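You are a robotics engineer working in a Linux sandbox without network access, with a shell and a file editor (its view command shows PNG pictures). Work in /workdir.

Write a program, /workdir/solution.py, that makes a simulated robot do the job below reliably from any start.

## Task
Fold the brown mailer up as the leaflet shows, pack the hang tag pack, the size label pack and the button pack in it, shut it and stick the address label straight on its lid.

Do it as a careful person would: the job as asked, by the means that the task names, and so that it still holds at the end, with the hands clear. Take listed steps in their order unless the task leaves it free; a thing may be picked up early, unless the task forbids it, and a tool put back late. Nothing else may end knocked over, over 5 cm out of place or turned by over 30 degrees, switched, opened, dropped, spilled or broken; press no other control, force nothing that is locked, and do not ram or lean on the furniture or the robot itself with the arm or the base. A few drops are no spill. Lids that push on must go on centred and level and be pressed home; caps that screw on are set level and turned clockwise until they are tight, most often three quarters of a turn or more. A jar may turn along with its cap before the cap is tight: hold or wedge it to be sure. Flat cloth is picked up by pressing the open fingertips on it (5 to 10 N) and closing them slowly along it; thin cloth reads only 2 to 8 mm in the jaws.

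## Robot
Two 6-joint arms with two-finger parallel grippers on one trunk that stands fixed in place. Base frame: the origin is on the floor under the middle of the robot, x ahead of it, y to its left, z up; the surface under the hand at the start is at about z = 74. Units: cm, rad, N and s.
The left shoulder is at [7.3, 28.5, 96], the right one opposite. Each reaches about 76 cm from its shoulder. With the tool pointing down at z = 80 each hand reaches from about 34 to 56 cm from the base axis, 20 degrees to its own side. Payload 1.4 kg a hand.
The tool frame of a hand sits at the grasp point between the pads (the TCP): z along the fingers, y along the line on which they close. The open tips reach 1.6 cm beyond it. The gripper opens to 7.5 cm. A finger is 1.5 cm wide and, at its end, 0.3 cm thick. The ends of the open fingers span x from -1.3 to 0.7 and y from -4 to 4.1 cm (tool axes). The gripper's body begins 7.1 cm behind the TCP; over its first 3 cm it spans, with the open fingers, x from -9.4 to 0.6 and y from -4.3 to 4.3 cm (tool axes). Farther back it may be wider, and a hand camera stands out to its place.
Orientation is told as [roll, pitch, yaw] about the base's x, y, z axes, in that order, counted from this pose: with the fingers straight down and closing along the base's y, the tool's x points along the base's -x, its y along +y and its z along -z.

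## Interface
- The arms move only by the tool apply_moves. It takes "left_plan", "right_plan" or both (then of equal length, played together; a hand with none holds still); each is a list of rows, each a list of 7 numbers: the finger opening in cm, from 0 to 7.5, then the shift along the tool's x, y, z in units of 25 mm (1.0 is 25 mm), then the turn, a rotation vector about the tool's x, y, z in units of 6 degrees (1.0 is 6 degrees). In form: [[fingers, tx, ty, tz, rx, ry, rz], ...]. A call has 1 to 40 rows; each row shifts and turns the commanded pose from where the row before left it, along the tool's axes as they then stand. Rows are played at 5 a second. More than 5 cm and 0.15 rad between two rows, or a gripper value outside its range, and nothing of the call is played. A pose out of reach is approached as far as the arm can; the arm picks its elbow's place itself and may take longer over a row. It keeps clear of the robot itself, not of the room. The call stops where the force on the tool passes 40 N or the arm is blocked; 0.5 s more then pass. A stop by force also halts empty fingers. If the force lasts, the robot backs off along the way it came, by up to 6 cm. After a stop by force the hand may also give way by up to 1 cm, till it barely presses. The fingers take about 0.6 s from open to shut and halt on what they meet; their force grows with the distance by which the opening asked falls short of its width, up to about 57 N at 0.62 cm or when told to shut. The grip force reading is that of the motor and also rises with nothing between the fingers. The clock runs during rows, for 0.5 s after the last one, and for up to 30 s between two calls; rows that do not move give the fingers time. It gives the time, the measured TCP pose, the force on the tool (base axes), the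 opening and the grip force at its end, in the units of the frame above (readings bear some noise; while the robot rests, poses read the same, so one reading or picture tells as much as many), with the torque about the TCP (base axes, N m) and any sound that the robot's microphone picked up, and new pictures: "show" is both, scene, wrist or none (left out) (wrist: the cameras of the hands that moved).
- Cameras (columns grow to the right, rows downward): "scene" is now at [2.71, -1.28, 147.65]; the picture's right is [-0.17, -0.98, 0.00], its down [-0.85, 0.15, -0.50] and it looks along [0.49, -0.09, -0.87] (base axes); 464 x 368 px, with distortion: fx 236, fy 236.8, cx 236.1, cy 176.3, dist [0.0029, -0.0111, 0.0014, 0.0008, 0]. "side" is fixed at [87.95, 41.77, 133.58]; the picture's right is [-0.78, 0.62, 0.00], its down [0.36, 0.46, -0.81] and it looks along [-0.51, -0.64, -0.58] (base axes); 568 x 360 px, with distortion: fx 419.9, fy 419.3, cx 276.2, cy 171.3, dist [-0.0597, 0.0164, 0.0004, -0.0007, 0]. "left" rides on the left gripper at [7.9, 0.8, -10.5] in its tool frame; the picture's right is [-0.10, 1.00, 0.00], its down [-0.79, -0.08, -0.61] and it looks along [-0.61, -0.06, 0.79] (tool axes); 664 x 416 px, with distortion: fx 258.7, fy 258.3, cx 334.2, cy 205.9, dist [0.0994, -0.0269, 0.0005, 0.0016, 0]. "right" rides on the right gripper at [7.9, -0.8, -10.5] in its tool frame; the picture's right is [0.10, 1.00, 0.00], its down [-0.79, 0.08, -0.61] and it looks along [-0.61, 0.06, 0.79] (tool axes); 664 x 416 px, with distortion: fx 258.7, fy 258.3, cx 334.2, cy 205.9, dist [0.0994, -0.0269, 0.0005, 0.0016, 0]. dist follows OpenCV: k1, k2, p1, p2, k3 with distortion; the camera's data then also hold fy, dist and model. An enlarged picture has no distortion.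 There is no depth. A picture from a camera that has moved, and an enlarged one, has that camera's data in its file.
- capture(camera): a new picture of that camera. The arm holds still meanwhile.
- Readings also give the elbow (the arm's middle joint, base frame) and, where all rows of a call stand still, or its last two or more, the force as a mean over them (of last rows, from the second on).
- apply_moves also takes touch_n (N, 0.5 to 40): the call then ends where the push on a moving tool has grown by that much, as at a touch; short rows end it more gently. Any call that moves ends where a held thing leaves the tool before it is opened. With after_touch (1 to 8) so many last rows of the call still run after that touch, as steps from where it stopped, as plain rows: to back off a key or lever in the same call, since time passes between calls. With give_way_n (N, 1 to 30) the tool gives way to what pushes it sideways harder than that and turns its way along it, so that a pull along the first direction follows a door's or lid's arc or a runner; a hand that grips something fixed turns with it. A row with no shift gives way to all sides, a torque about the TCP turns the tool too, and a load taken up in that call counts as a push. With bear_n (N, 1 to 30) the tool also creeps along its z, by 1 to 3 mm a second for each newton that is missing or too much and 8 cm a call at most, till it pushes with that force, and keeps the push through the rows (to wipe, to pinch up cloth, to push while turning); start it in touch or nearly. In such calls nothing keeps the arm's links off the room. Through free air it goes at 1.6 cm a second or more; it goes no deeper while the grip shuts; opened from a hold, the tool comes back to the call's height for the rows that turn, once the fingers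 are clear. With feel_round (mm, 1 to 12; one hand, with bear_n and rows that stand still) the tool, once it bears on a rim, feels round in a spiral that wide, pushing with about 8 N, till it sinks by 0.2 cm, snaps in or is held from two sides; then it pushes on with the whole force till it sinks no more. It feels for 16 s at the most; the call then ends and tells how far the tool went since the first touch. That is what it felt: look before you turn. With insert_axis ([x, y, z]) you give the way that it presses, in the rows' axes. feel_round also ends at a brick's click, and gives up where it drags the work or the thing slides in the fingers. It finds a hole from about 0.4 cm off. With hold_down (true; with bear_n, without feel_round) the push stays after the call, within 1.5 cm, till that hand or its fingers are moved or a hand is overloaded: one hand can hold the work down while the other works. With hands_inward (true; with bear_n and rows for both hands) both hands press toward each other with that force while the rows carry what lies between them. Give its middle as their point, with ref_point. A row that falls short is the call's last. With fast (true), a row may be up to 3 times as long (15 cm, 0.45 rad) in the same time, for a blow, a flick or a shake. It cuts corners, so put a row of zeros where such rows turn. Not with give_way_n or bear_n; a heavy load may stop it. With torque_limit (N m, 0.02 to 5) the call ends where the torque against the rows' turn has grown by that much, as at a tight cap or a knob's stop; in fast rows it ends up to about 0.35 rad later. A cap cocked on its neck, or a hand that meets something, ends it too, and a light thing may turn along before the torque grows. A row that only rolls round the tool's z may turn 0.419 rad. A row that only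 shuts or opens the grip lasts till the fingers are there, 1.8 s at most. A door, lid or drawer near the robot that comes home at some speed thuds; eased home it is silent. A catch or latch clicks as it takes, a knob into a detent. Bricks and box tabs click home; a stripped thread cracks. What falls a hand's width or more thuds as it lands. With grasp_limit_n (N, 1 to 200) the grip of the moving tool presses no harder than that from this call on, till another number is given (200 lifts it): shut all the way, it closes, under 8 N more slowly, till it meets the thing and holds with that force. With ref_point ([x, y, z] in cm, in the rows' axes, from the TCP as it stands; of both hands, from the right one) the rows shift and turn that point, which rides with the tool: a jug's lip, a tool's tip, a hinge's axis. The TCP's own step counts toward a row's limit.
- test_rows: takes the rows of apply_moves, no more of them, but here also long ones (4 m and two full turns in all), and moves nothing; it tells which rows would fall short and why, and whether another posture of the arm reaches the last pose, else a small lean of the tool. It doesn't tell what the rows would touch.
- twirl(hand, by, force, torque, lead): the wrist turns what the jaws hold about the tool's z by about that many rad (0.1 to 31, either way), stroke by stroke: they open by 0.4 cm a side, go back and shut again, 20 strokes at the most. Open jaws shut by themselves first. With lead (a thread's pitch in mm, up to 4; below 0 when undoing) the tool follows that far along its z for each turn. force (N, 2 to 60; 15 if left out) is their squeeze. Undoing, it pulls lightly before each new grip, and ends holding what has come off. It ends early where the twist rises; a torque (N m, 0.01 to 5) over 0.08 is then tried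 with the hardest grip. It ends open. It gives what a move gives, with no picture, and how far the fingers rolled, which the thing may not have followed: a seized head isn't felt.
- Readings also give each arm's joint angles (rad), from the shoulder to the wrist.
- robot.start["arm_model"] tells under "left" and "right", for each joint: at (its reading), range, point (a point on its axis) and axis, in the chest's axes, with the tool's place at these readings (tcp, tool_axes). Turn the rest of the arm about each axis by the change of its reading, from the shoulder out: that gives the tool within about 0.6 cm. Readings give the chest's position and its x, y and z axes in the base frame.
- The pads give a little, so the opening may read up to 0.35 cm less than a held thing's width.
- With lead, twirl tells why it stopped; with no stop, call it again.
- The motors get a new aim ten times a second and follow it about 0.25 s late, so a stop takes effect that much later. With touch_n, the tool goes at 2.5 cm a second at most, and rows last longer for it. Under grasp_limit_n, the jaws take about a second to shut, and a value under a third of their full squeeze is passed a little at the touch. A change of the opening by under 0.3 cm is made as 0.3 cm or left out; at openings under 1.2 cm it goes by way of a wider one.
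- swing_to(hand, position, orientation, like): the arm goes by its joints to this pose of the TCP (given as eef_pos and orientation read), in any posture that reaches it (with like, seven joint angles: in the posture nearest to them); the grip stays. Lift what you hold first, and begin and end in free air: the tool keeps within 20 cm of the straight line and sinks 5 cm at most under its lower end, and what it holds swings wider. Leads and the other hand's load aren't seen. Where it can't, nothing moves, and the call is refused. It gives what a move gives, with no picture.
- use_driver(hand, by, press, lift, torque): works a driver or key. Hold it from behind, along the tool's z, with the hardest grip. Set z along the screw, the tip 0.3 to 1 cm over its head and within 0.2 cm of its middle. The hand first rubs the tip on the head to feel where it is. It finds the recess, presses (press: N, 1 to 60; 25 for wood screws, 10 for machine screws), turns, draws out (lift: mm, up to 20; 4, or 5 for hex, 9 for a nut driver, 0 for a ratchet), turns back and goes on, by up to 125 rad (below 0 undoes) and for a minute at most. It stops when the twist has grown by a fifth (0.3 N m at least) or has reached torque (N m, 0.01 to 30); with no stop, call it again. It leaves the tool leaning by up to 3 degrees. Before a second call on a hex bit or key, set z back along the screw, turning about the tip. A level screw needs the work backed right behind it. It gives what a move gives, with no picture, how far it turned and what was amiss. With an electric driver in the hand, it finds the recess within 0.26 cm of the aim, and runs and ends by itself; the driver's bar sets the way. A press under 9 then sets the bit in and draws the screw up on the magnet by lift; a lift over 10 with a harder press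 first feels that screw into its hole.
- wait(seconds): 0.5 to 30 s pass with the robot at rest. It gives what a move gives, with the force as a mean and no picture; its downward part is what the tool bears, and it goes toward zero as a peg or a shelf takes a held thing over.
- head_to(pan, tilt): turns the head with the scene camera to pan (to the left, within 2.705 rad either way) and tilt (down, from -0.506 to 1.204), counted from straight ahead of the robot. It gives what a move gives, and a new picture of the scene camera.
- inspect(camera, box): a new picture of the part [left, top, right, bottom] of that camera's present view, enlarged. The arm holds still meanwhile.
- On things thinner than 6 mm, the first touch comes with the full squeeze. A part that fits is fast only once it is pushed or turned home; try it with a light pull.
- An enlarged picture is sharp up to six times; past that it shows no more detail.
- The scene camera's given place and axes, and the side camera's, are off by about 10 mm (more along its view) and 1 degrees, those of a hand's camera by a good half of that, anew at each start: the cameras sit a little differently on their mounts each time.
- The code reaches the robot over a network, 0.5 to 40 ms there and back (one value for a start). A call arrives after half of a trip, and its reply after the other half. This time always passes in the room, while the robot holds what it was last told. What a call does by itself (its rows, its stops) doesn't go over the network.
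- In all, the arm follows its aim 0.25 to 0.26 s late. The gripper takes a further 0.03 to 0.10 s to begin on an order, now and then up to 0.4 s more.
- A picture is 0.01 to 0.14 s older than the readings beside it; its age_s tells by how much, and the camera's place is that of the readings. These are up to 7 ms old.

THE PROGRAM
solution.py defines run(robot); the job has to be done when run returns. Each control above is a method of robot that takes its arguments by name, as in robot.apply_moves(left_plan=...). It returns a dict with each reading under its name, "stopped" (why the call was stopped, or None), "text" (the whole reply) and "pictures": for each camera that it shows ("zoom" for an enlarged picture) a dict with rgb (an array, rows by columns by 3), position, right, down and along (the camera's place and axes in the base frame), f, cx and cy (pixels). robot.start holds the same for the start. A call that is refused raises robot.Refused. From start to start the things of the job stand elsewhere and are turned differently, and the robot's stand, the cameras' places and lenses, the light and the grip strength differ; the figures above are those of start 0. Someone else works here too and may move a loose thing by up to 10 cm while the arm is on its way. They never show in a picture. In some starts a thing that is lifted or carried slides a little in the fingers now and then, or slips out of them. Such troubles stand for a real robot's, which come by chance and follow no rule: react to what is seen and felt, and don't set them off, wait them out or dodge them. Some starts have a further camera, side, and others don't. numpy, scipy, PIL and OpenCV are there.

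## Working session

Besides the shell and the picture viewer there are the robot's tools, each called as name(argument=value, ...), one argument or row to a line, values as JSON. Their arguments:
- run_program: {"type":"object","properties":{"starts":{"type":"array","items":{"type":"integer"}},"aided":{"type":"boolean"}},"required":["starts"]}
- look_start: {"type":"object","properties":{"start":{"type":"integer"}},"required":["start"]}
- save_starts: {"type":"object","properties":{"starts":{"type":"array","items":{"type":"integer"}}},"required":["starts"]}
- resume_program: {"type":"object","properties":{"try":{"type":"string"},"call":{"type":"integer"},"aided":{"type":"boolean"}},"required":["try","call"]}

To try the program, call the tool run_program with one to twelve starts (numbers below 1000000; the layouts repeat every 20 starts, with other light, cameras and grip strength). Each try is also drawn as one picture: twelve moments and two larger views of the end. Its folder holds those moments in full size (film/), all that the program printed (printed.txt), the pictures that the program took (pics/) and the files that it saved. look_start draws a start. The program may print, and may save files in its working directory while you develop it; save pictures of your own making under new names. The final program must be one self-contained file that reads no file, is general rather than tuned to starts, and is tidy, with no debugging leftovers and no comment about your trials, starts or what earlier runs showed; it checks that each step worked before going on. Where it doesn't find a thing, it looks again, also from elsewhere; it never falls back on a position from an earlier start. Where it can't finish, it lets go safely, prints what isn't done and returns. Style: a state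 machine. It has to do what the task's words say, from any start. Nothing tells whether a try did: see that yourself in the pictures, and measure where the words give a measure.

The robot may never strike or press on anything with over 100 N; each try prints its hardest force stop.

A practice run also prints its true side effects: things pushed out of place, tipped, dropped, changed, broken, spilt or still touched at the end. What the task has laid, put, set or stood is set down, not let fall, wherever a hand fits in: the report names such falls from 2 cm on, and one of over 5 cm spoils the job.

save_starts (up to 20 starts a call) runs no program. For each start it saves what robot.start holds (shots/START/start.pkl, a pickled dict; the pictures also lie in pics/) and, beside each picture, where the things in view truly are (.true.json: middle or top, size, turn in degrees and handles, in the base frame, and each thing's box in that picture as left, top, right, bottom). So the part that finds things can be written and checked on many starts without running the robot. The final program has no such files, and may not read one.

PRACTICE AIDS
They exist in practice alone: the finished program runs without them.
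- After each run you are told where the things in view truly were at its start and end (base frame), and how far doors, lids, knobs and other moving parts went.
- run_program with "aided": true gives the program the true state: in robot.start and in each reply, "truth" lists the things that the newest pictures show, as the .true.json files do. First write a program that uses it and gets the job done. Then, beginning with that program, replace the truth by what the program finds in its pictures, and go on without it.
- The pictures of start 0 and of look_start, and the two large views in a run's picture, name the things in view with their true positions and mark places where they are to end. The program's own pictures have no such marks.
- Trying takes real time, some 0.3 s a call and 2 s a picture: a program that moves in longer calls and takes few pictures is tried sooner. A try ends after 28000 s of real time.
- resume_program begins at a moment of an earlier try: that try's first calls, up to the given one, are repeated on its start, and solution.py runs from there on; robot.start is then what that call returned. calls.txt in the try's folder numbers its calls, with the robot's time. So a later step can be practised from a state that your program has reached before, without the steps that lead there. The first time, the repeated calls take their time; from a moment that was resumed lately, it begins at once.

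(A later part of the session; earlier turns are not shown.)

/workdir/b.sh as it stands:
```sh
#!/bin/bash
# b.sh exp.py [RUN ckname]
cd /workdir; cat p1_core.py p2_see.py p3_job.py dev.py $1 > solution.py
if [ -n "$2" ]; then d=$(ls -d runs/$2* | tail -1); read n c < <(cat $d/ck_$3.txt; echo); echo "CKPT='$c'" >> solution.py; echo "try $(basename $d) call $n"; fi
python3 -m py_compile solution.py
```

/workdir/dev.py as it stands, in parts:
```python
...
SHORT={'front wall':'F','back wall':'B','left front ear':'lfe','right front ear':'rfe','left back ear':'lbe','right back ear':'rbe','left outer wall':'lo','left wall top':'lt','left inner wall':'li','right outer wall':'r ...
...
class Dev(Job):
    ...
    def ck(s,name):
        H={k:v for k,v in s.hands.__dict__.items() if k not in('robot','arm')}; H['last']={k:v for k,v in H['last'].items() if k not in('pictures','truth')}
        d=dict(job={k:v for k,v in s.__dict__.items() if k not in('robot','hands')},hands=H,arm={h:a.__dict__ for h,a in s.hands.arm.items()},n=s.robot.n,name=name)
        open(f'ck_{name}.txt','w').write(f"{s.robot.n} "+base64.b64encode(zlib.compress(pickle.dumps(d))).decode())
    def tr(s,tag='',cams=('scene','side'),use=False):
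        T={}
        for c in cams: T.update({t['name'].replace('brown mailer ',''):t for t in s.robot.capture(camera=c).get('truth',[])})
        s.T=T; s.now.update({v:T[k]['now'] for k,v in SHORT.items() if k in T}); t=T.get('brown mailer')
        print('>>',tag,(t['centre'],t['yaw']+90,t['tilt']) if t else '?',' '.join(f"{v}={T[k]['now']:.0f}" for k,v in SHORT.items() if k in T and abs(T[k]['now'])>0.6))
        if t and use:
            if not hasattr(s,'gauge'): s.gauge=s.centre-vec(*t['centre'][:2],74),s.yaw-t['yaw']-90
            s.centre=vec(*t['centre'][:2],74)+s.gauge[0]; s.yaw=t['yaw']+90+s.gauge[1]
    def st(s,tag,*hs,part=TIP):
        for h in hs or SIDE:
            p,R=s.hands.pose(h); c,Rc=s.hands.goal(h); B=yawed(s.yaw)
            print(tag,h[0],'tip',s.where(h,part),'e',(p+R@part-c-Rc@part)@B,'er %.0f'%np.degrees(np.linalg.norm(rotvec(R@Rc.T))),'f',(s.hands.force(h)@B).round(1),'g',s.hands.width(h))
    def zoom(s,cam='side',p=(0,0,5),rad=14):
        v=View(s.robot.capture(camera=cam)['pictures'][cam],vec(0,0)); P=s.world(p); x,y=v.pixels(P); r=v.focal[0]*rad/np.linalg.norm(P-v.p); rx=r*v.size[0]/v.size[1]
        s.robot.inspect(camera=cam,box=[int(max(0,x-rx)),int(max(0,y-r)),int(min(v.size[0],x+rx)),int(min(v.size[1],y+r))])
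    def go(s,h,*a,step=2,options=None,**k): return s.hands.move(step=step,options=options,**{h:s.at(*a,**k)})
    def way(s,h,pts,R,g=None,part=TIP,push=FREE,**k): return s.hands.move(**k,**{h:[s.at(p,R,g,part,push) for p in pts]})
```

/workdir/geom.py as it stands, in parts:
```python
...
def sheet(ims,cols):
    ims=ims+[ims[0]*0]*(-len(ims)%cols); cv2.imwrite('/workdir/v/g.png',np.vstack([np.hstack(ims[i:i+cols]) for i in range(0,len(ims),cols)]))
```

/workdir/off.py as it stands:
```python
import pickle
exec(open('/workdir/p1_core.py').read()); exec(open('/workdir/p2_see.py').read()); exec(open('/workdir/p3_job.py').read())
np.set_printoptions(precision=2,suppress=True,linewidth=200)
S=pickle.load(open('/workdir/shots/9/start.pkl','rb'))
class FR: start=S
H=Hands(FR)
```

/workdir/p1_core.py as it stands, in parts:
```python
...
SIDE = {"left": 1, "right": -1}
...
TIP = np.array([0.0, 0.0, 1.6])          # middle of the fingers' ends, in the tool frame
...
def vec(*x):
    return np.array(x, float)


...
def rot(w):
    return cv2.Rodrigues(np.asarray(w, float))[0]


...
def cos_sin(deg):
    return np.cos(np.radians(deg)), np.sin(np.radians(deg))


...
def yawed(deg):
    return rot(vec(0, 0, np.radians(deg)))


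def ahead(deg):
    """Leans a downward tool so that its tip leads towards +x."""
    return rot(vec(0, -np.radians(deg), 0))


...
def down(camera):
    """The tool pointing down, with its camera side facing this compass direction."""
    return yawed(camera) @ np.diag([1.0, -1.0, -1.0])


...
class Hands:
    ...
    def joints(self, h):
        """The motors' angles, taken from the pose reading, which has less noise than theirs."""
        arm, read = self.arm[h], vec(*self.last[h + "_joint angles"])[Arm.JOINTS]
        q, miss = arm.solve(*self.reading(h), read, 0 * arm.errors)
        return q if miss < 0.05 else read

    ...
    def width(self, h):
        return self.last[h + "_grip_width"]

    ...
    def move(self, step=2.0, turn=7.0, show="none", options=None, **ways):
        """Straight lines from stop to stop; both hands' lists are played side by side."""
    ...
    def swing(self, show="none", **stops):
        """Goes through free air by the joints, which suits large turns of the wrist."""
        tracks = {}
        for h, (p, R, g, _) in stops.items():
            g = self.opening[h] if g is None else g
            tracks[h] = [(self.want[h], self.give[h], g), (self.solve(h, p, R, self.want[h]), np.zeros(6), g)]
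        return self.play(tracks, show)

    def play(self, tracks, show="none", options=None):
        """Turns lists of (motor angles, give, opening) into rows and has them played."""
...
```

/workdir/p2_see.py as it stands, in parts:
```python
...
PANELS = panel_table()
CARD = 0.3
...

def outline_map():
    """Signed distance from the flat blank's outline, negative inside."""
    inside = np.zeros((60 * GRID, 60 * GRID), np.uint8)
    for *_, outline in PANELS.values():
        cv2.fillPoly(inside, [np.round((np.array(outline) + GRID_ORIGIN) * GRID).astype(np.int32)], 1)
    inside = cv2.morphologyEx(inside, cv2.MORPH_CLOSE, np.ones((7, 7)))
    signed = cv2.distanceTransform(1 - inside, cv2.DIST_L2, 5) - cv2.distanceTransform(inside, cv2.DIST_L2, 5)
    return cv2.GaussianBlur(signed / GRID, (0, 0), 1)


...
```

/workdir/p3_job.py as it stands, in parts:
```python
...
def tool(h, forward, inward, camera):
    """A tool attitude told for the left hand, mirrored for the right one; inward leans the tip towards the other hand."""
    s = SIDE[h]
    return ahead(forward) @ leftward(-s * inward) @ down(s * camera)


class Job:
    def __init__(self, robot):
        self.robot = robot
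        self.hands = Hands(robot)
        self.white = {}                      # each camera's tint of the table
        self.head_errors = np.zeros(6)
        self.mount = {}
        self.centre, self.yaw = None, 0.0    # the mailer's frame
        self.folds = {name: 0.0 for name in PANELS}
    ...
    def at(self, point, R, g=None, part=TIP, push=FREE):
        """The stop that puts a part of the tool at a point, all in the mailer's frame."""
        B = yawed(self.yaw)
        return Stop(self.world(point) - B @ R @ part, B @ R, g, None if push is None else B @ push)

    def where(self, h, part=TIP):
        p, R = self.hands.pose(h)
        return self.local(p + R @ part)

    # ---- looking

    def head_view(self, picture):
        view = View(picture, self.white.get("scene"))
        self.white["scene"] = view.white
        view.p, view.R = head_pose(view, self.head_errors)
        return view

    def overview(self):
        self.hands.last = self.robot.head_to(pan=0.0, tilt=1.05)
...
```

resume_program(
  try="029_start9",
  call=55,
  aided=true,
)

```text
start 9: the program ran to its end; ended at 120 s after 36 calls; force stops 0; side effects: parcel is still touched; parcel front is still touched; picture: runs/032_start9/film.png
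truly, at the start (base frame, cm): brown mailer middle [39.2, 0.7, 74.1], turned -84.0 degrees; hang tag pack middle [48.7, -31.8, 74.8], turned 155.0 degrees; brown mailer inside top [39.6, 0.7, 74.3], turned -84.0 degrees; size label pack middle [55.3, -17.5, 74.8], turned -117.0 degrees; button pack middle [30.2, -20.9, 74.8], turned -93.0 degrees; address label middle [50.1, 25.4, 81.5], turned -56.0 degrees; brown mailer left front ear middle [29.4, 10.7, 74.1], turned to -0.0 degrees (shut 90.0, open 0.0); brown mailer left outer wall middle [37.9, 12.6, 74.1], turned to -0.0 degrees (shut 90.0, open 0.0); brown mailer left wall top middle [37.5, 16.1, 74.1], turned to 0.0 degrees (shut 90.0, open 0.0); brown mailer right inner wall middle [41.2, -18.1, 74.1], turned to 0.0 degrees (shut 90.0, open 0.0); brown mailer front wall middle [30.4, -0.2, 74.1], turned to 0.0 degrees (shut 90.0, open 0.0); brown mailer left inner wall middle [37.1, 19.5, 74.1], turned to 0.0 degrees (shut 90.0, open 0.0); brown mailer right front ear middle [31.7, -11.2, 74.1], turned to -0.0 degrees (shut 90.0, open 0.0); brown mailer right wall top middle [40.8, -14.7, 74.1], turned to 0.0 degrees (shut 90.0, open 0.0); brown mailer right outer wall middle [40.4, -11.2, 74.1], turned to -0.0 degrees (shut 90.0, open 0.0); brown mailer left back ear middle [46.6, 12.5, 74.1], turned to 0.0 degrees (shut 90.0, open 0.0)
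truly, at the end (base frame, cm): brown mailer middle [39.2, 0.6, 74.1], turned -82.0 degrees; hang tag pack middle [48.7, -31.8, 74.8], turned 155.0 degrees; brown mailer inside top [39.6, 0.7, 74.3], turned -82.0 degrees; size label pack middle [55.3, -17.5, 74.8], turned -117.0 degrees; button pack middle [30.2, -20.9, 74.8], turned -93.0 degrees; address label middle [50.1, 25.4, 81.5], turned -56.0 degrees; brown mailer front wall middle [31.7, -0.5, 76.6], turned to 51.4 degrees (shut 90.0, open 0.0); brown mailer right front ear middle [33.3, -11.3, 76.5], turned to 0.0 degrees (shut 90.0, open 0.0); brown mailer back wall middle [47.9, 1.8, 74.1], turned to 0.0 degrees (shut 90.0, open 0.0); brown mailer left outer wall middle [37.5, 12.5, 74.2], turned to 0.1 degrees (shut 90.0, open 0.0); brown mailer left back ear middle [46.2, 12.7, 74.2], turned to 0.0 degrees (shut 90.0, open 0.0); brown mailer left front ear middle [30.2, 10.4, 76.5], turned to -0.0 degrees (shut 90.0, open 0.0); brown mailer left wall top middle [37.0, 15.9, 74.2], turned to -0.0 degrees (shut 90.0, open 0.0); brown mailer right outer wall middle [40.9, -11.3, 74.1], turned to 0.0 degrees (shut 90.0, open 0.0); brown mailer left inner wall middle [36.5, 19.3, 74.2], turned to -0.0 degrees (shut 90.0, open 0.0); brown mailer right wall top middle [41.4, -14.7, 74.2], turned to -0.0 degrees (shut 90.0, open 0.0)
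truly, parts that move: brown mailer left front ear turns from 90 (shut) to 0 (open) degrees: -0 at the start, -0 to -0 on the way, -0 at the end; brown mailer left outer wall turns from 90 (shut) to 0 (open) degrees: -0 at the start, -0 to 0.2 on the way, 0.1 at the end; brown mailer left wall top turns from 90 (shut) to 0 (open) degrees: 0 at the start, 0 to 0 on the way, -0 at the end; brown mailer right inner wall turns from 90 (shut) to 0 (open) degrees: 0 at the start, 0 to 0 on the way, -0 at the end; brown mailer front wall turns from 90 (shut) to 0 (open) degrees: 0 at the start, 0 to 102.9 on the way, 51.4 at the end; brown mailer left inner wall turns from 90 (shut) to 0 (open) degrees: 0 at the start, 0 to 0 on the way, -0 at the end; brown mailer right front ear turns from 90 (shut) to 0 (open) degrees: -0 at the start, -0 to -0 on the way, 0 at the end; brown mailer right wall top turns from 90 (shut) to 0 (open) degrees: 0 at the start, 0 to 0 on the way, -0 at the end
hold l tip [2.14 2.9  0.6 ] e [ 0.14 -0.1   0.3 ] er 1 f [-0.  -0.7 -1.3] g 3.01
hold l tip [ 1.63  3.17 -0.01] e [-0.38  0.17 -0.31] er 1 f [  0.    0.3 -14. ] g 3.01
>>  ([38.8, 0.7, 74.1], 6.0, 0) F=9
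0.5158449522796076
under r tip [-11.47  -5.06   0.75] e [-0.07 -0.06 -0.01] er 0 f [-0.   0.1 -0.7] g 0.0
>>  ([38.8, 0.7, 74.1], 6.0, 0) F=9
a15 r tip [-11.41  -5.13   1.03] e [-0.52 -0.13 -0.47] er 1 f [-0.9 -1.1  2.8] g 0.0
>>  ([38.8, 0.7, 74.1], 6.0, 0) F=12
a25 r tip [-11.28  -5.19   2.04] e [-0.64 -0.19 -0.36] er 2 f [ 0.9 -0.5  1.8] g 0.0
>>  ([38.8, 0.7, 74.1], 6.0, 0) F=19
a35 r tip [-11.07  -5.24   2.54] e [-0.83 -0.24 -0.69] er 2 f [ 1.4 -1.5  4.5] g 0.0
>>  ([38.8, 0.7, 74.1], 6.0, 0) F=24
a45 r tip [-10.46  -5.48   3.46] e [-0.75 -0.48 -0.52] er 2 f [ 3.3 -0.5  3.2] g 0.0
>>  ([38.9, 0.6, 74.2], 7.0, 0) F=34
a55 r tip [-9.82 -5.75  3.83] e [-0.78 -0.75 -0.79] er 3 f [4.3 1.  3.5] g 0.0
>>  ([39.1, 0.6, 74.1], 8.0, 0) F=38
a65 r tip [-8.32 -5.76  5.23] e [-0.05 -0.76  0.08] er 1 f [ 7.4  3.9 -2.1] g 0.0
>>  ([39.2, 0.6, 74.1], 8.0, 0) F=57
a75 r tip [-6.92 -5.04  6.  ] e [ 0.51 -0.04  0.47] er 2 f [ 7.6  5.3 -4.2] g 0.0
>>  ([39.2, 0.6, 74.1], 8.0, 0) F=73
a85 r tip [-6.12 -4.14  6.3 ] e [0.42 0.86 0.54] er 2 f [ 5.5  3.1 -2.4] g 0.0
>>  ([39.2, 0.6, 74.1], 8.0, 0) F=81
a95 r tip [-5.21 -4.19  6.38] e [0.4  0.81 0.55] er 2 f [ 4.6  1.3 -1.8] g 0.0
>>  ([39.2, 0.6, 74.1], 8.0, 0) F=89
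a105 r tip [-4.14 -4.32  6.32] e [0.54 0.68 0.58] er 2 f [ 3.1 -0.3 -1.1] g 0.0
>>  ([39.2, 0.6, 74.1], 8.0, 0) F=99
a110 r tip [-3.77 -4.72  6.11] e [0.46 0.28 0.48] er 1 f [ 3.1 -0.8 -1.8] g 0.0
>>  ([39.2, 0.6, 74.1], 8.0, 0) F=103
hold l tip [ 1.87  3.16 -0.01] e [-0.13  0.16 -0.31] er 1 f [ -0.4   0.7 -13.6] g 3.01
>> rel ([39.2, 0.6, 74.1], 8.0, 0) F=51
>> 10s ([39.2, 0.6, 74.1], 8.0, 0) F=51
```

```bash
cd /workdir
python3 - <<'EOF'
s=open('/workdir/p2_see.py').read()
s=s.replace('''def outline_map():''','''def panel_frames(folds):
    """Each panel's turn and shift from the flat blank to where the creases' angles put it."""
    frames = {"base": (np.eye(3), np.zeros(3))}
    for name, (parent, point, axis, _) in PANELS.items():
        if parent:
            (R, t), pivot = frames[parent], vec(*point, CARD / 2)
            turn = rot(vec(*axis, 0) * np.radians(folds[name]))
            frames[name] = R @ turn, t + R @ (pivot - turn @ pivot)
    return frames


def outline_map():''')
open('/workdir/p2_see.py','w').write(s)
s=open('/workdir/p3_job.py').read()
s=s.replace('''    # ---- looking
''','''    def on(self, panel, point, folds=None):
        """A point of the flat blank as the folds carry it, and the direction in which its panel's inner face looks."""
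        R, t = panel_frames({**self.folds, **(folds or {})})[panel]
        return R @ point + t, R[:, 2]

    # ---- looking
''')
open('/workdir/p3_job.py','w').write(s)
s=open('/workdir/dev.py').read()
s=s.replace("        if t and use:\n","""        if use:
            for k in SHORT:
                if k in T: s.folds[k.replace(' wall top',' top').replace(' wall','').replace(' flap','').replace('lid wing','wing')]=T[k]['now']
        if t and use:
""")
open('/workdir/dev.py','w').write(s)
EOF
cat > ck2.py <<'EOF'
# pose checker with the new names
from off import *
import geom, chk as _c
from geom import sheet
LONG={'F':'front','B':'back','lid':'lid','tk':'tuck'}
for a,b in(('l','left'),('r','right')):
    for c,d in(('fe','front ear'),('be','back ear'),('o','outer'),('t','top'),('i','inner'),('w','wing')): LONG[a+c]=b+' '+d
def on(panel,pt,ang):
    f={n:0 for n in PANELS}; f.update({LONG[k]:v for k,v in ang.items()}); R,t=panel_frames(f)[LONG.get(panel,panel)]; return R@vec(*pt)+t
chk=_c.chk
def aim(h,az,el,roll=0):
    """told for the left hand: pointing to compass az, el below the horizon, camera on top at roll 0; roll>0 turns camera to the pointing direction's left"""
    s=SIDE[h]; return yawed(s*az)@ahead(90-el)@down(s*roll)
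EOF
cat > t.py <<'EOF'
from ck2 import *
ims=[]
c=(38,0,74)
print('pinch front')
for f in (15,0,-22):
  for i in (0,20):
    chk(f'{f} {i}',{'F':90-f},(on('F',(-9.5,4.5,.15),{'F':90-f}),tool('left',f,i,90),.3),None,c=c)
print('back wall')
for B,az,el,roll in((20,-60,15,80),(20,-70,15,70),(20,-50,20,80),(45,-70,25,50),(70,-80,30,25),(90,-85,35,0),(110,-95,35,-10),(110,-90,30,0),(110,-80,25,0)):
  for sg in(1,-1):
    a={'F':90,'B':B}; chk(f'{B} {az} {el} {sg*roll}',a,((0,4,.3),tool('left',10,35,90),3),(on('rw',(17.5,-10.5,-.3),a),aim('right',az,el,sg*roll),0),c=c,ims=ims if sg>0 and B in(45,90) else None)
sheet(ims,4)
EOF
python3 t.py
```

```text
pinch front
15 0 | l ik0.0 j3:1.04 box0.4(fin,F) pl7.9 z10.2
15 20 | l ik0.0 j2:0.77 box0.1(fin,F) pl8.2 z9.5
0 0 | l ik0.0 j3:0.75 box0.5(fin,F) pl7.5 z11.3
0 20 | l ik0.0 j2:1.03 box0.1(fin,F) pl8.1 z10.6
-22 0 | l ik0.0 j3:0.26 box0.4(fin,F) pl6.7 z9.4
-22 20 | l ik0.0 j3:0.60 box0.1(fin,F) pl7.2 z8.8
back wall
20 -60 15 80 | l ik0.0 j2:0.88 box0.0(body,lfe) pl7.8 z4.7 | r ik0.0 j5:0.01 box-0.1(body,ro) pl6.6 z0.2 | LR 12.1(mount,mount)
20 -60 15 -80 | l ik0.0 j2:0.88 box0.0(body,lfe) pl7.8 z4.7 | r ik0.0 j4:0.58 box0.2(fin,rw) pl6.5 z0.2 | LR 15.8(mount,fin)
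20 -70 15 70 | l ik0.0 j2:0.88 box0.0(body,lfe) pl7.8 z4.7 | r ik36.1 j5:0.00 box0.2(fin,rw) pl6.3 z-3.1 | LR 13.1(mount,fin)
20 -70 15 -70 | l ik0.0 j2:0.88 box0.0(body,lfe) pl7.8 z4.7 | r ik0.0 j4:0.42 box0.2(fin,rw) pl6.4 z-1.1 | LR 16.2(mount,tip)
20 -50 20 80 | l ik0.0 j2:0.88 box0.0(body,lfe) pl7.8 z4.7 | r ik0.0 j5:0.08 box0.3(fin,rw) pl6.7 z1.1 | LR 9.8(mount,mount)
20 -50 20 -80 | l ik0.0 j2:0.88 box0.0(body,lfe) pl7.8 z4.7 | r ik0.0 j3:0.62 box0.3(fin,rw) pl6.6 z1.1 | LR 13.4(mount,cam)
45 -70 25 50 | l ik0.0 j2:0.88 box0.0(body,lfe) pl7.8 z4.7 | r ik24.5 j5:0.00 box0.3(fin,rw) pl7.0 z3.4 | LR 13.0(mount,fin)
45 -70 25 -50 | l ik0.0 j2:0.88 box0.0(body,lfe) pl7.8 z4.7 | r ik0.0 j4:0.54 box0.2(fin,rw) pl6.9 z3.4 | LR 14.2(mount,tip)
70 -80 30 25 | l ik0.0 j2:0.88 box0.0(body,lfe) pl7.8 z4.7 | r ik7.9 j5:0.00 box-0.1(fin,rw) pl7.5 z6.4 | LR 11.5(mount,tip)
70 -80 30 -25 | l ik0.0 j2:0.88 box0.0(body,lfe) pl7.8 z4.7 | r ik0.0 j5:0.51 box-0.2(fin,rw) pl7.2 z6.4 | LR 12.1(mount,tip)
90 -85 35 0 | l ik0.0 j2:0.88 box-0.2(wrist5,tk) pl7.8 z4.7 | r ik0.0 j5:0.24 box-0.3(fin,rw) pl7.7 z8.5 | LR 10.8(mount,tip)
90 -85 35 0 | l ik0.0 j2:0.88 box-0.2(wrist5,tk) pl7.8 z4.7 | r ik0.0 j5:0.24 box-0.3(fin,rw) pl7.7 z8.5 | LR 10.8(mount,tip)
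110 -95 35 -10 | l ik0.0 j2:0.88 box-1.0(body,lid) pl7.8 z4.7 | r ik0.0 j4:0.58 box0.3(fin,rw) pl7.5 z7.6 | LR 10.6(mount,tip)
110 -95 35 10 | l ik0.0 j2:0.88 box-1.0(body,lid) pl7.8 z4.7 | r ik0.0 j5:0.36 box0.2(fin,rw) pl7.6 z7.6 | LR 10.6(mount,tip)
110 -90 30 0 | l ik0.0 j2:0.88 box-1.0(body,lid) pl7.8 z4.7 | r ik0.0 j5:0.40 box0.0(fin,rw) pl7.6 z6.9 | LR 10.7(mount,tip)
110 -90 30 0 | l ik0.0 j2:0.88 box-1.0(body,lid) pl7.8 z4.7 | r ik0.0 j5:0.40 box0.0(fin,rw) pl7.6 z6.9 | LR 10.7(mount,tip)
110 -80 25 0 | l ik0.0 j2:0.88 box-1.0(body,lid) pl7.8 z4.7 | r ik0.0 j5:0.00 box-0.2(fin,rw) pl7.8 z6.0 | LR 10.7(mount,tip)
110 -80 25 0 | l ik0.0 j2:0.88 box-1.0(body,lid) pl7.8 z4.7 | r ik0.0 j5:0.00 box-0.2(fin,rw) pl7.8 z6.0 | LR 10.7(mount,tip)
```

```bash
cd /workdir && python3 - <<'EOF'
s=open('/workdir/p3_job.py').read()
s=s.replace('''class Job:''','''def pointing(h, compass, dip, roll):
    """The same for a tool that points to a compass direction and dips below the horizon; at roll 0 its camera is on top."""
    s = SIDE[h]
    return yawed(s * compass) @ ahead(90 - dip) @ down(s * roll)


class Job:''')
open('/workdir/p3_job.py','w').write(s)
EOF
cat > xl.py <<'EOF'

C=vec(.6,0,1.6)
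def hold(b,h,p,R,g=3,n=15):
    b.way(h,[vec(*p,2),vec(*p,.3)],R,g,C); b.go(h,vec(*p,.3),R,g,C,push=vec(0,0,-n))
def stroke(b,h,panel,fold,pt,angles,Rs,force,g=0,part=TIP,rest=None,**k):
    rest=b.folds[fold] if rest is None else rest; way=[]
    for a in angles:
        p,n=b.on(panel,vec(*pt),{fold:a}); way.append(b.at(p,Rs(a) if callable(Rs) else Rs,g,part,n*force*np.clip((a-rest)/20,0,1)))
    return b.hands.move(**k,**{h:way})
EOF
cat > x1.py <<'EOF'

def run(robot):
    b=Dev(robot); H=b.hands
    RL=tool('left',0,35,90); h='right'; v=-5; R=tool(h,25,30,90)
    H.rest(h,0,1,options=dict(grasp_limit_n=200))
    H.swing(left=b.at((2,3,6),RL,3,C),right=b.at((-13,v,6),R,0,C))
    hold(b,'left',(2,3),RL); b.tr('',['scene'],True)
    b.way(h,[(-12.5,v,1.2),(-12.5,v,0)],R,0,C,step=.5); z=b.where(h,C)[2]; print(z)
    b.way(h,[(-12.5,v,z+.25),(-11.3,v,z+.25)],R,0,C,step=.5); b.st('under',h,part=C)
    for A in ([15,25,35,45],[55,65,72,78]):
        stroke(b,h,'front','front',(-10.8,v,-.3),A,R,3.5,part=C,rest=9); b.st(str(A[-1]),h,part=C); b.tr('',['side'])
    stroke(b,h,'front','front',(-10.8,v,-.3),[65,50],R,0,part=C); b.go(h,(-12.5,-8,7),R,0,C); b.go('left',(2,3,8),RL,3,C); b.tr('rel',['scene'],True)
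    b.ck('f58')
    F=b.folds['front']; RP=tool('left',90-F,15,90); p,n=b.on('front',vec(-9.3,3.5,.15))
    H.move(left=[b.at((-6,5,12),RP,3),b.at(p-5*RP[:,2],RP,3),b.at(p,RP,3)],right=b.at((-5,-20,15),tool(h,0,20,120),0)) if 0 else None
    H.swing(right=b.at((12,-22,10),pointing(h,-60,25,-80),0))
    b.way('left',[(-6,5,12),p-5*RP[:,2],p],RP,3); b.st('pre','left'); H.rest('left',0); b.st('pinch','left'); b.tr('',['side'])
    b.go('left',p+(0,0,5),RP,0); b.tr('lift',['side','scene']); print({k:t['centre'] for k,t in b.T.items() if 'wing' in k or 'tuck' in k or 'inner' in k}); b.zoom(p=(5,0,4),rad=24)
    b.ck('lift')
EOF
cat xl.py x1.py > x.py; ./b.sh x.py 029 pry
```

```text
try 029_start9 call 55
```

resume_program(
  try="029_start9",
  call=55,
  aided=true,
)

```text
start 9: the program ran to its end; ended at 116 s after 24 calls; force stops 0; side effects: none; picture: runs/033_start9/film.png
truly, at the start (base frame, cm): brown mailer middle [39.2, 0.7, 74.1], turned -84.0 degrees; hang tag pack middle [48.7, -31.8, 74.8], turned 155.0 degrees; brown mailer inside top [39.6, 0.7, 74.3], turned -84.0 degrees; size label pack middle [55.3, -17.5, 74.8], turned -117.0 degrees; button pack middle [30.2, -20.9, 74.8], turned -93.0 degrees; address label middle [50.1, 25.4, 81.5], turned -56.0 degrees; brown mailer left front ear middle [29.4, 10.7, 74.1], turned to -0.0 degrees (shut 90.0, open 0.0); brown mailer left outer wall middle [37.9, 12.6, 74.1], turned to -0.0 degrees (shut 90.0, open 0.0); brown mailer left wall top middle [37.5, 16.1, 74.1], turned to 0.0 degrees (shut 90.0, open 0.0); brown mailer right inner wall middle [41.2, -18.1, 74.1], turned to 0.0 degrees (shut 90.0, open 0.0); brown mailer front wall middle [30.4, -0.2, 74.1],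 turned to 0.0 degrees (shut 90.0, open 0.0); brown mailer left inner wall middle [37.1, 19.5, 74.1], turned to 0.0 degrees (shut 90.0, open 0.0); brown mailer right front ear middle [31.7, -11.2, 74.1], turned to -0.0 degrees (shut 90.0, open 0.0); brown mailer right wall top middle [40.8, -14.7, 74.1], turned to 0.0 degrees (shut 90.0, open 0.0); brown mailer right outer wall middle [40.4, -11.2, 74.1], turned to -0.0 degrees (shut 90.0, open 0.0); brown mailer left back ear middle [46.6, 12.5, 74.1], turned to 0.0 degrees (shut 90.0, open 0.0)
truly, at the end (base frame, cm): brown mailer middle [39.2, 1.0, 74.1], turned -78.0 degrees; hang tag pack middle [48.7, -31.8, 74.8], turned 155.0 degrees; brown mailer inside top [39.5, 1.1, 74.3], turned -78.0 degrees; size label pack middle [55.3, -17.5, 74.8], turned -117.0 degrees; button pack middle [30.2, -20.9, 74.8], turned -93.0 degrees; address label middle [50.1, 25.4, 81.5], turned -56.0 degrees; brown mailer left front ear middle [28.6, 10.1, 74.9], turned to -0.0 degrees (shut 90.0, open 0.0); brown mailer front wall middle [30.7, -0.7, 74.9], turned to 14.8 degrees (shut 90.0, open 0.0); brown mailer right inner wall middle [42.9, -17.5, 74.2], turned to -0.0 degrees (shut 90.0, open 0.0); brown mailer right back ear middle [49.8, -8.0, 74.2], turned to 0.0 degrees (shut 90.0, open 0.0); brown mailer right wall top middle [42.2, -14.1, 74.2], turned to -0.0 degrees (shut 90.0, open 0.0); brown mailer right lid wing middle [58.3, -5.3, 74.2], turned to 0.0 degrees (shut 90.0, open 0.0); brown mailer left outer wall middle [36.8, 12.8, 74.2], turned to 0.0 degrees (shut 90.0, open 0.0); brown mailer right outer wall middle [41.6, -10.7, 74.2], turned to 0.0 degrees (shut 90.0, open 0.0); brown mailer left wall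 top middle [36.1, 16.2, 74.2], turned to -0.0 degrees (shut 90.0, open 0.0); brown mailer left inner wall middle [35.4, 19.6, 74.2], turned to 0.0 degrees (shut 90.0, open 0.0)
truly, parts that move: brown mailer left front ear turns from 90 (shut) to 0 (open) degrees: -0 at the start, -0 to -0 on the way, -0 at the end; brown mailer left outer wall turns from 90 (shut) to 0 (open) degrees: -0 at the start, -0 to 0.2 on the way, 0 at the end; brown mailer left wall top turns from 90 (shut) to 0 (open) degrees: 0 at the start, 0 to 0 on the way, -0 at the end; brown mailer right inner wall turns from 90 (shut) to 0 (open) degrees: 0 at the start, 0 to 0 on the way, -0 at the end; brown mailer front wall turns from 90 (shut) to 0 (open) degrees: 0 at the start, 0 to 38.9 on the way, 14.8 at the end; brown mailer left inner wall turns from 90 (shut) to 0 (open) degrees: 0 at the start, 0 to 0 on the way, 0 at the end; brown mailer right front ear turns from 90 (shut) to 0 (open) degrees: -0 at the start, -0 to -0 on the way, 0 at the end; brown mailer right wall top turns from 90 (shut) to 0 (open) degrees: 0 at the start, 0 to 0 on the way, -0 at the end
>>  ([38.8, 0.7, 74.1], 6.0, 0) F=9
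0.49082316139443094
under r tip [-12.31  -5.12   0.51] e [-1.01 -0.12 -0.23] er 2 f [ 3.9  1.7 -6.3] g 0.0
45 r tip [-10.49  -5.24   2.9 ] e [-0.87 -0.24 -0.55] er 2 f [ 4.2 -0.   2.3] g 0.0
>>  ([39.0, 0.6, 74.1], 7.0, 0) F=29
78 r tip [-8.74 -6.28  3.84] e [-1.56 -1.28 -1.23] er 4 f [ 5.8  1.7 -0.2] g 0.0
>>  ([39.8, 0.6, 74.1], 12.0, 0) F=39
>> rel ([39.2, 1.0, 74.1], 12.0, 0) F=15
pre l tip [-6.83  4.97 11.11] e [ 2.35  1.47 10.04] er 2 f [-7.8  2.8 -7. ] g 3.01
pinch l tip [-6.88  5.22 10.87] e [2.3  1.72 9.79] er 1 f [-6.5  1.2 -5.5] g 0.0
>>  ([39.2, 1.0, 74.1], 12.0, 0) F=15
>> lift ([39.2, 1.0, 74.1], 12.0, 0) F=15
{'right inner wall': [42.9, -17.5, 74.2], 'right lid wing': [58.3, -5.3, 74.2], 'left inner wall': [35.4, 19.6, 74.2]}
```

```bash
cd /workdir && cat > x2.py <<'EOF'

def run(robot):
    b=Dev(robot); H=b.hands; h='right'; R=tool(h,20,25,90)
    H.swing(right=b.at((-8,-5,8),R,0)); q0=H.want[h].copy(); 
    def to(d,rows=1):
        H.play({h:[(H.want[h],H.give[h],0)]+[(q0+np.radians(d),np.zeros(6),0)]*rows}); return np.degrees(H.joints(h)-q0)
    for d in [0,.5,1,1.5,2,1.5,1,.5,0,-.5,-1,-1.5,-2,-1.5,-1,-.5,0]: print(d,to(d*np.ones(6))-d)
    print('wait',to(np.zeros(6),8))
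    for d in (4,0,-4,0): print(d,to(d*np.ones(6),2)-d)
    for s in (1,-1):
        tr=[(H.want[h],H.give[h],0)]
        for d in (4,4,-1.5,-1.5,1,1,-.6,-.6,.3,.3,0): tr.append((q0+s*np.radians(d)*np.ones(6),np.zeros(6),0))
        H.play({h:tr}); print('dither',np.degrees(H.joints(h)-q0))
EOF
./b.sh x2.py 029 pry
```

```text
try 029_start9 call 55
```

resume_program(
  try="029_start9",
  call=55,
)

```text
start 9: the program ran to its end; ended at 118 s after 25 calls; force stops 0; side effects: none; picture: runs/034_start9/film.png
truly, at the start (base frame, cm): brown mailer middle [39.2, 0.7, 74.1], turned -84.0 degrees; hang tag pack middle [48.7, -31.8, 74.8], turned 155.0 degrees; brown mailer inside top [39.6, 0.7, 74.3], turned -84.0 degrees; size label pack middle [55.3, -17.5, 74.8], turned -117.0 degrees; button pack middle [30.2, -20.9, 74.8], turned -93.0 degrees; address label middle [50.1, 25.4, 81.5], turned -56.0 degrees; brown mailer left front ear middle [29.4, 10.7, 74.1], turned to -0.0 degrees (shut 90.0, open 0.0); brown mailer left outer wall middle [37.9, 12.6, 74.1], turned to -0.0 degrees (shut 90.0, open 0.0); brown mailer left wall top middle [37.5, 16.1, 74.1], turned to 0.0 degrees (shut 90.0, open 0.0); brown mailer right inner wall middle [41.2, -18.1, 74.1], turned to 0.0 degrees (shut 90.0, open 0.0); brown mailer front wall middle [30.4, -0.2, 74.1], turned to 0.0 degrees (shut 90.0, open 0.0); brown mailer left inner wall middle [37.1, 19.5, 74.1], turned to 0.0 degrees (shut 90.0, open 0.0); brown mailer right front ear middle [31.7, -11.2, 74.1], turned to -0.0 degrees (shut 90.0, open 0.0); brown mailer right wall top middle [40.8, -14.7, 74.1], turned to 0.0 degrees (shut 90.0, open 0.0); brown mailer right outer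 wall middle [40.4, -11.2, 74.1], turned to -0.0 degrees (shut 90.0, open 0.0); brown mailer left back ear middle [46.6, 12.5, 74.1], turned to 0.0 degrees (shut 90.0, open 0.0)
truly, at the end (base frame, cm): brown mailer middle [38.8, 0.7, 74.2], turned -84.0 degrees; hang tag pack middle [48.7, -31.8, 74.8], turned 155.0 degrees; brown mailer inside top [39.2, 0.7, 74.3], turned -84.0 degrees; size label pack middle [55.3, -17.5, 74.8], turned -117.0 degrees; button pack middle [30.2, -20.9, 74.8], turned -93.0 degrees; address label middle [50.1, 25.4, 81.5], turned -56.0 degrees; brown mailer right front ear middle [31.3, -11.2, 74.6], turned to 0.0 degrees (shut 90.0, open 0.0); brown mailer front wall middle [30.1, -0.2, 74.6], turned to 8.9 degrees (shut 90.0, open 0.0); brown mailer right outer wall middle [40.0, -11.3, 74.2], turned to 0.0 degrees (shut 90.0, open 0.0); brown mailer left front ear middle [29.1, 10.7, 74.6], turned to 0.0 degrees (shut 90.0, open 0.0); brown mailer right back ear middle [48.5, -9.4, 74.2], turned to 0.0 degrees (shut 90.0, open 0.0); brown mailer back wall middle [47.6, 1.6, 74.2], turned to -0.0 degrees (shut 90.0, open 0.0); brown mailer left outer wall middle [37.6, 12.6, 74.2], turned to 0.2 degrees (shut 90.0, open 0.0); brown mailer left wall top middle [37.2, 16.1, 74.2], turned to -0.0 degrees (shut 90.0, open 0.0); brown mailer left back ear middle [46.3, 12.5, 74.2], turned to 0.0 degrees (shut 90.0, open 0.0); brown mailer left inner wall middle [36.8, 19.5, 74.2], turned to -0.0 degrees (shut 90.0, open 0.0)
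truly, parts that move: brown mailer left front ear turns from 90 (shut) to 0 (open) degrees: -0 at the start, -0 to -0 on the way, 0 at the end; brown mailer left outer wall turns from 90 (shut) to 0 (open) degrees: -0 at the start, -0 to 0.2 on the way, 0.2 at the end; brown mailer left wall top turns from 90 (shut) to 0 (open) degrees: 0 at the start, 0 to 0 on the way, -0 at the end; brown mailer right inner wall turns from 90 (shut) to 0 (open) degrees: 0 at the start, 0 to 0 on the way, -0 at the end; brown mailer front wall turns from 90 (shut) to 0 (open) degrees: 0 at the start, 0 to 8.9 on the way, 8.9 at the end; brown mailer left inner wall turns from 90 (shut) to 0 (open) degrees: 0 at the start, 0 to 0 on the way, -0 at the end; brown mailer right front ear turns from 90 (shut) to 0 (open) degrees: -0 at the start, -0 to -0 on the way, 0 at the end; brown mailer right wall top turns from 90 (shut) to 0 (open) degrees: 0 at the start, 0 to 0 on the way, -0 at the end
0 [-0.12  0.18  0.31 -0.28  0.04 -0.24]
0.5 [-0.06 -0.16  0.4  -0.64  0.16  0.04]
1 [-0.01 -0.24  0.21 -0.54  0.16 -0.07]
1.5 [-0.09 -0.19  0.26 -0.58 -0.06 -0.49]
2 [ 0.05 -0.26  0.34 -0.61  0.15  0.09]
1.5 [ 0.21  0.14  0.49 -0.21  0.17  0.39]
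1 [ 0.15  0.27  0.32 -0.11  0.26  0.38]
0.5 [0.25 0.07 0.24 0.18 0.23 0.44]
0 [-0.05  0.14  0.19 -0.02  0.03  0.09]
-0.5 [ 0.09  0.18  0.35 -0.17 -0.05 -0.01]
-1 [ 0.2   0.29  0.16 -0.15  0.26  0.22]
-1.5 [ 0.16 -0.07  0.49 -0.24  0.17  0.27]
-2 [ 0.36 -0.06  0.48  0.05  0.27  0.09]
-1.5 [-0.05 -0.51  0.41 -0.47 -0.02 -0.08]
-1 [ 0.03 -0.46  0.16  0.07 -0.18 -0.28]
-0.5 [-0.08 -0.36  0.32 -0.38 -0.02 -0.19]
0 [-0.06 -0.32  0.4  -0.45  0.25  0.06]
wait [ 0.01 -0.31  0.39 -0.44  0.23  0.03]
4 [ 0.05 -0.34  0.53 -0.41  0.1  -0.14]
0 [-0.04  0.37  0.49 -0.68  0.1  -0.11]
-4 [ 0.14  0.28  0.76 -0.81  0.16  0.11]
0 [-0.22 -0.63  0.37 -0.26 -0.25 -0.63]
dither [ 0.14 -0.2   0.72 -0.67  0.1   0.41]
dither [ 0.03 -0.35  0.75 -0.74 -0.07 -0.1 ]
```

```bash
cd /workdir
cat > x1.py <<'EOF'

def run(robot):
    b=Dev(robot); H=b.hands; h='right'; v=-4.0
    for k in range(3):
        F=b.folds['front'] or 9; g=7.5; A=vec(0,-g/2,1.6); R=tool(h,0,0,90); u=-5.67-6.18*cos_sin(F)[0]-.45+7.5
        b.way(h,[(u,v,7),(u,v,.3)],R,g,A); b.go(h,(u,v,.3),R,g,A,push=vec(0,0,-22)); b.st('pressed',h,part=A)
        H.rest(h,0,1,options=dict(grasp_limit_n=10)); A=vec(0,-H.width(h)/2,1.6); b.st('shut',h,part=A); b.tr('',['side'])
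        H.rest(h,0,3); A=vec(0,-H.width(h)/2,1.6); b.st('shut',h,part=A); b.tr('',['side'])
        p=b.where(h,A); p[2]=.3
        H.move(right=[b.at(p,tool(h,x,0,90),0,A,vec(0,0,-22)) for x in (-7,-14,-20,-26)]); b.st('turned',h,part=vec(0,-H.width(h)/2,1.6)); b.tr('',['side']); b.zoom(p=(-7,v,3),rad=8)
        H.rest(h,7.5,1,options=dict(grasp_limit_n=200)); b.go(h,(u,v,7),R,g,vec(0,-g/2,1.6)); b.tr('rel',['scene'],True); b.ck(f's{k}')
EOF
cat xl.py x1.py > x.py; ./b.sh x.py 029 pry
```

```text
try 029_start9 call 55
```

resume_program(
  try="029_start9",
  call=55,
  aided=true,
)

```text
start 9: the program ran to its end; ended at 133 s after 39 calls; force stops 1, the hardest at 40 N; side effects: none; picture: runs/035_start9/film.png
truly, at the start (base frame, cm): brown mailer middle [39.2, 0.7, 74.1], turned -84.0 degrees; hang tag pack middle [48.7, -31.8, 74.8], turned 155.0 degrees; brown mailer inside top [39.6, 0.7, 74.3], turned -84.0 degrees; size label pack middle [55.3, -17.5, 74.8], turned -117.0 degrees; button pack middle [30.2, -20.9, 74.8], turned -93.0 degrees; address label middle [50.1, 25.4, 81.5], turned -56.0 degrees; brown mailer left front ear middle [29.4, 10.7, 74.1], turned to -0.0 degrees (shut 90.0, open 0.0); brown mailer left outer wall middle [37.9, 12.6, 74.1], turned to -0.0 degrees (shut 90.0, open 0.0); brown mailer left wall top middle [37.5, 16.1, 74.1], turned to 0.0 degrees (shut 90.0, open 0.0); brown mailer right inner wall middle [41.2, -18.1, 74.1], turned to 0.0 degrees (shut 90.0, open 0.0); brown mailer front wall middle [30.4, -0.2, 74.1], turned to 0.0 degrees (shut 90.0, open 0.0); brown mailer left inner wall middle [37.1, 19.5, 74.1], turned to 0.0 degrees (shut 90.0, open 0.0); brown mailer right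 front ear middle [31.7, -11.2, 74.1], turned to -0.0 degrees (shut 90.0, open 0.0); brown mailer right wall top middle [40.8, -14.7, 74.1], turned to 0.0 degrees (shut 90.0, open 0.0); brown mailer right outer wall middle [40.4, -11.2, 74.1], turned to -0.0 degrees (shut 90.0, open 0.0); brown mailer left back ear middle [46.6, 12.5, 74.1], turned to 0.0 degrees (shut 90.0, open 0.0)
truly, at the end (base frame, cm): brown mailer middle [39.5, 0.8, 74.2], turned -84.0 degrees; hang tag pack middle [48.7, -31.8, 74.8], turned 155.0 degrees; brown mailer inside top [39.9, 0.9, 74.3], turned -84.0 degrees; size label pack middle [55.3, -17.5, 74.8], turned -117.0 degrees; button pack middle [30.2, -20.9, 74.8], turned -93.0 degrees; address label middle [50.1, 25.4, 81.5], turned -56.0 degrees; brown mailer front wall middle [30.9, -0.1, 75.1], turned to 17.7 degrees (shut 90.0, open 0.0); brown mailer right front ear middle [32.3, -11.1, 75.1], turned to 0.0 degrees (shut 90.0, open 0.0); brown mailer right outer wall middle [40.8, -11.1, 74.2], turned to 0.2 degrees (shut 90.0, open 0.0); brown mailer right wall top middle [41.2, -14.6, 74.2], turned to -0.0 degrees (shut 90.0, open 0.0); brown mailer left front ear middle [29.8, 10.8, 75.1], turned to -0.0 degrees (shut 90.0, open 0.0); brown mailer right inner wall middle [41.6, -18.0, 74.2], turned to -0.0 degrees (shut 90.0, open 0.0); brown mailer back wall middle [48.3, 1.8, 74.1], turned to 0.0 degrees (shut 90.0, open 0.0); brown mailer left outer wall middle [38.2, 12.7, 74.2], turned to 0.1 degrees (shut 90.0, open 0.0); brown mailer right back ear middle [49.3, -9.1, 74.2], turned to 0.0 degrees (shut 90.0, open 0.0); brown mailer left wall top middle [37.8, 16.2, 74.2], turned to -0.1 degrees (shut 90.0, open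 0.0)
truly, parts that move: brown mailer left front ear turns from 90 (shut) to 0 (open) degrees: -0 at the start, -0 to -0 on the way, -0 at the end; brown mailer left outer wall turns from 90 (shut) to 0 (open) degrees: -0 at the start, -0 to 0.2 on the way, 0.1 at the end; brown mailer left wall top turns from 90 (shut) to 0 (open) degrees: 0 at the start, -0.1 to 0 on the way, -0.1 at the end; brown mailer right inner wall turns from 90 (shut) to 0 (open) degrees: 0 at the start, 0 to 0 on the way, -0 at the end; brown mailer front wall turns from 90 (shut) to 0 (open) degrees: 0 at the start, 0 to 45.6 on the way, 17.7 at the end; brown mailer left inner wall turns from 90 (shut) to 0 (open) degrees: 0 at the start, 0 to 0 on the way, 0 at the end; brown mailer right front ear turns from 90 (shut) to 0 (open) degrees: -0 at the start, -0 to -0 on the way, 0 at the end; brown mailer right wall top turns from 90 (shut) to 0 (open) degrees: 0 at the start, 0 to 0 on the way, -0 at the end
pressed r tip [-4.69 -4.11  0.26] e [ 0.03 -0.11 -0.04] er 1 f [ -0.4   0.1 -21.4] g 7.46
shut r tip [-4.86 -4.12  0.26] e [ 0.11 -0.12 -0.04] er 1 f [ -0.6   0.4 -21.4] g 7.01
>>  ([38.8, 0.7, 74.1], 6.0, 0) F=9
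shut r tip [-4.88 -4.12  0.26] e [ 0.11 -0.12 -0.04] er 1 f [ -0.6   0.4 -21.4] g 6.98
>>  ([38.8, 0.7, 74.1], 6.0, 0) F=9
turned r tip [-5.1  -4.06  0.33] e [ 0.04  0.06 -0.1 ] er 1 f [ -0.3   0.3 -21.5] g 6.4
>>  ([38.9, 0.7, 74.1], 6.0, 0) F=37
>> rel ([38.9, 0.7, 74.2], 6.0, 0) F=13
pressed r tip [-4.81 -4.02  0.27] e [-0.17 -0.02 -0.04] er 0 f [ -0.2  -0.  -21.7] g 7.46
shut r tip [-5.03 -4.01  0.3 ] e [-0.01 -0.01 -0.  ] er 1 f [ -0.5   0.1 -21.6] g 6.75
>>  ([38.9, 0.7, 74.2], 6.0, 0) F=13
shut r tip [-5.02 -4.01  0.3 ] e [ 0.   -0.01 -0.  ] er 1 f [ -0.5   0.1 -21.6] g 6.75
>>  ([38.9, 0.7, 74.2], 6.0, 0) F=13
   STOP 75 stopped in row 8 (right hand): the force on the tool passed its limit at 40 N (the readings are from after the stop); the commanded pose is now the measured one
turned r tip [-5.6  -4.29  0.89] e [-0.  0.  0.] er 0 f [0. 0. 0.] g 6.21
>>  ([39.1, 0.8, 74.2], 6.0, 0) F=14
>> rel ([39.1, 0.8, 74.2], 6.0, 0) F=14
pressed r tip [-4.32 -3.51  0.24] e [ 0.31  0.49 -0.06] er 1 f [ -0.7  -0.1 -20.9] g 7.46
shut r tip [-4.32 -3.49  0.25] e [ 0.38  0.51 -0.05] er 2 f [ -0.8  -0.  -20.8] g 7.33
>>  ([39.2, 0.8, 74.1], 6.0, 0) F=14
shut r tip [-4.32 -3.49  0.25] e [ 0.38  0.51 -0.05] er 2 f [ -0.8  -0.  -20.8] g 7.33
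>>  ([39.2, 0.8, 74.1], 6.0, 0) F=14
turned r tip [-4.67 -3.36  0.34] e [ 0.05  0.12 -0.15] er 1 f [ -0.    0.6 -21.8] g 6.46
>>  ([39.3, 0.8, 74.1], 6.0, 0) F=46
>> rel ([39.5, 0.8, 74.2], 6.0, 0) F=18
```

```bash
cd /workdir
cat > x1.py <<'EOF'

def run(robot):
    b=Dev(robot); H=b.hands; h='right'; v=-4.0
    b.way(h,[(-1,-4,7),(-1,-4,.3)],tool(h,0,0,90),5); b.go(h,(-1,-4,.3),tool(h,0,0,90),5,push=vec(0,0,-10)); 
    b.go(h,(-6,-4,.3),tool(h,0,0,90),5,push=vec(-4,0,-10),step=1); b.st('drag',h); b.go(h,b.where(h),tool(h,0,0,90),5); b.go(h,(-6,-4,7),tool(h,0,0,90),7.5); b.tr('',['scene'],True)
    for k in range(2):
        F=b.folds['front'] or 9; g=7.5; A=vec(0,-g/2,1.6); R=tool(h,0,0,90); u=-5.67-6.18*cos_sin(F)[0]-.45+7.5
        b.way(h,[(u,v,7),(u,v,.3)],R,g,A); b.go(h,(u,v,.3),R,g,A,push=vec(0,0,-18))
        H.rest(h,0,2,options=dict(grasp_limit_n=7)); A=vec(0,-H.width(h)/2,1.6); b.st('shut',h,part=A); b.tr('',['side'])
        p=b.where(h,A); p[2]=.3
        H.move(right=[b.at(p,tool(h,x,0,90),0,A,vec(0,0,-18)) for x in (-7,-14,-21,-28)]); b.st('turned',h,part=vec(0,-H.width(h)/2,1.6)); b.tr('',['side'])
        if k==0: robot.wait(seconds=30); b.tr('30s',['side'])
        H.rest(h,7.5,1,options=dict(grasp_limit_n=200)); b.go(h,(u,v,7),R,g,vec(0,-g/2,1.6)); b.tr('rel',['scene'],True); robot.wait(seconds=20); b.tr('20s',['scene'],True); b.ck(f's{k}')
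EOF
cat xl.py x1.py > x.py; ./b.sh x.py 035 s2
```

```text
try 035_start9 call 94
```

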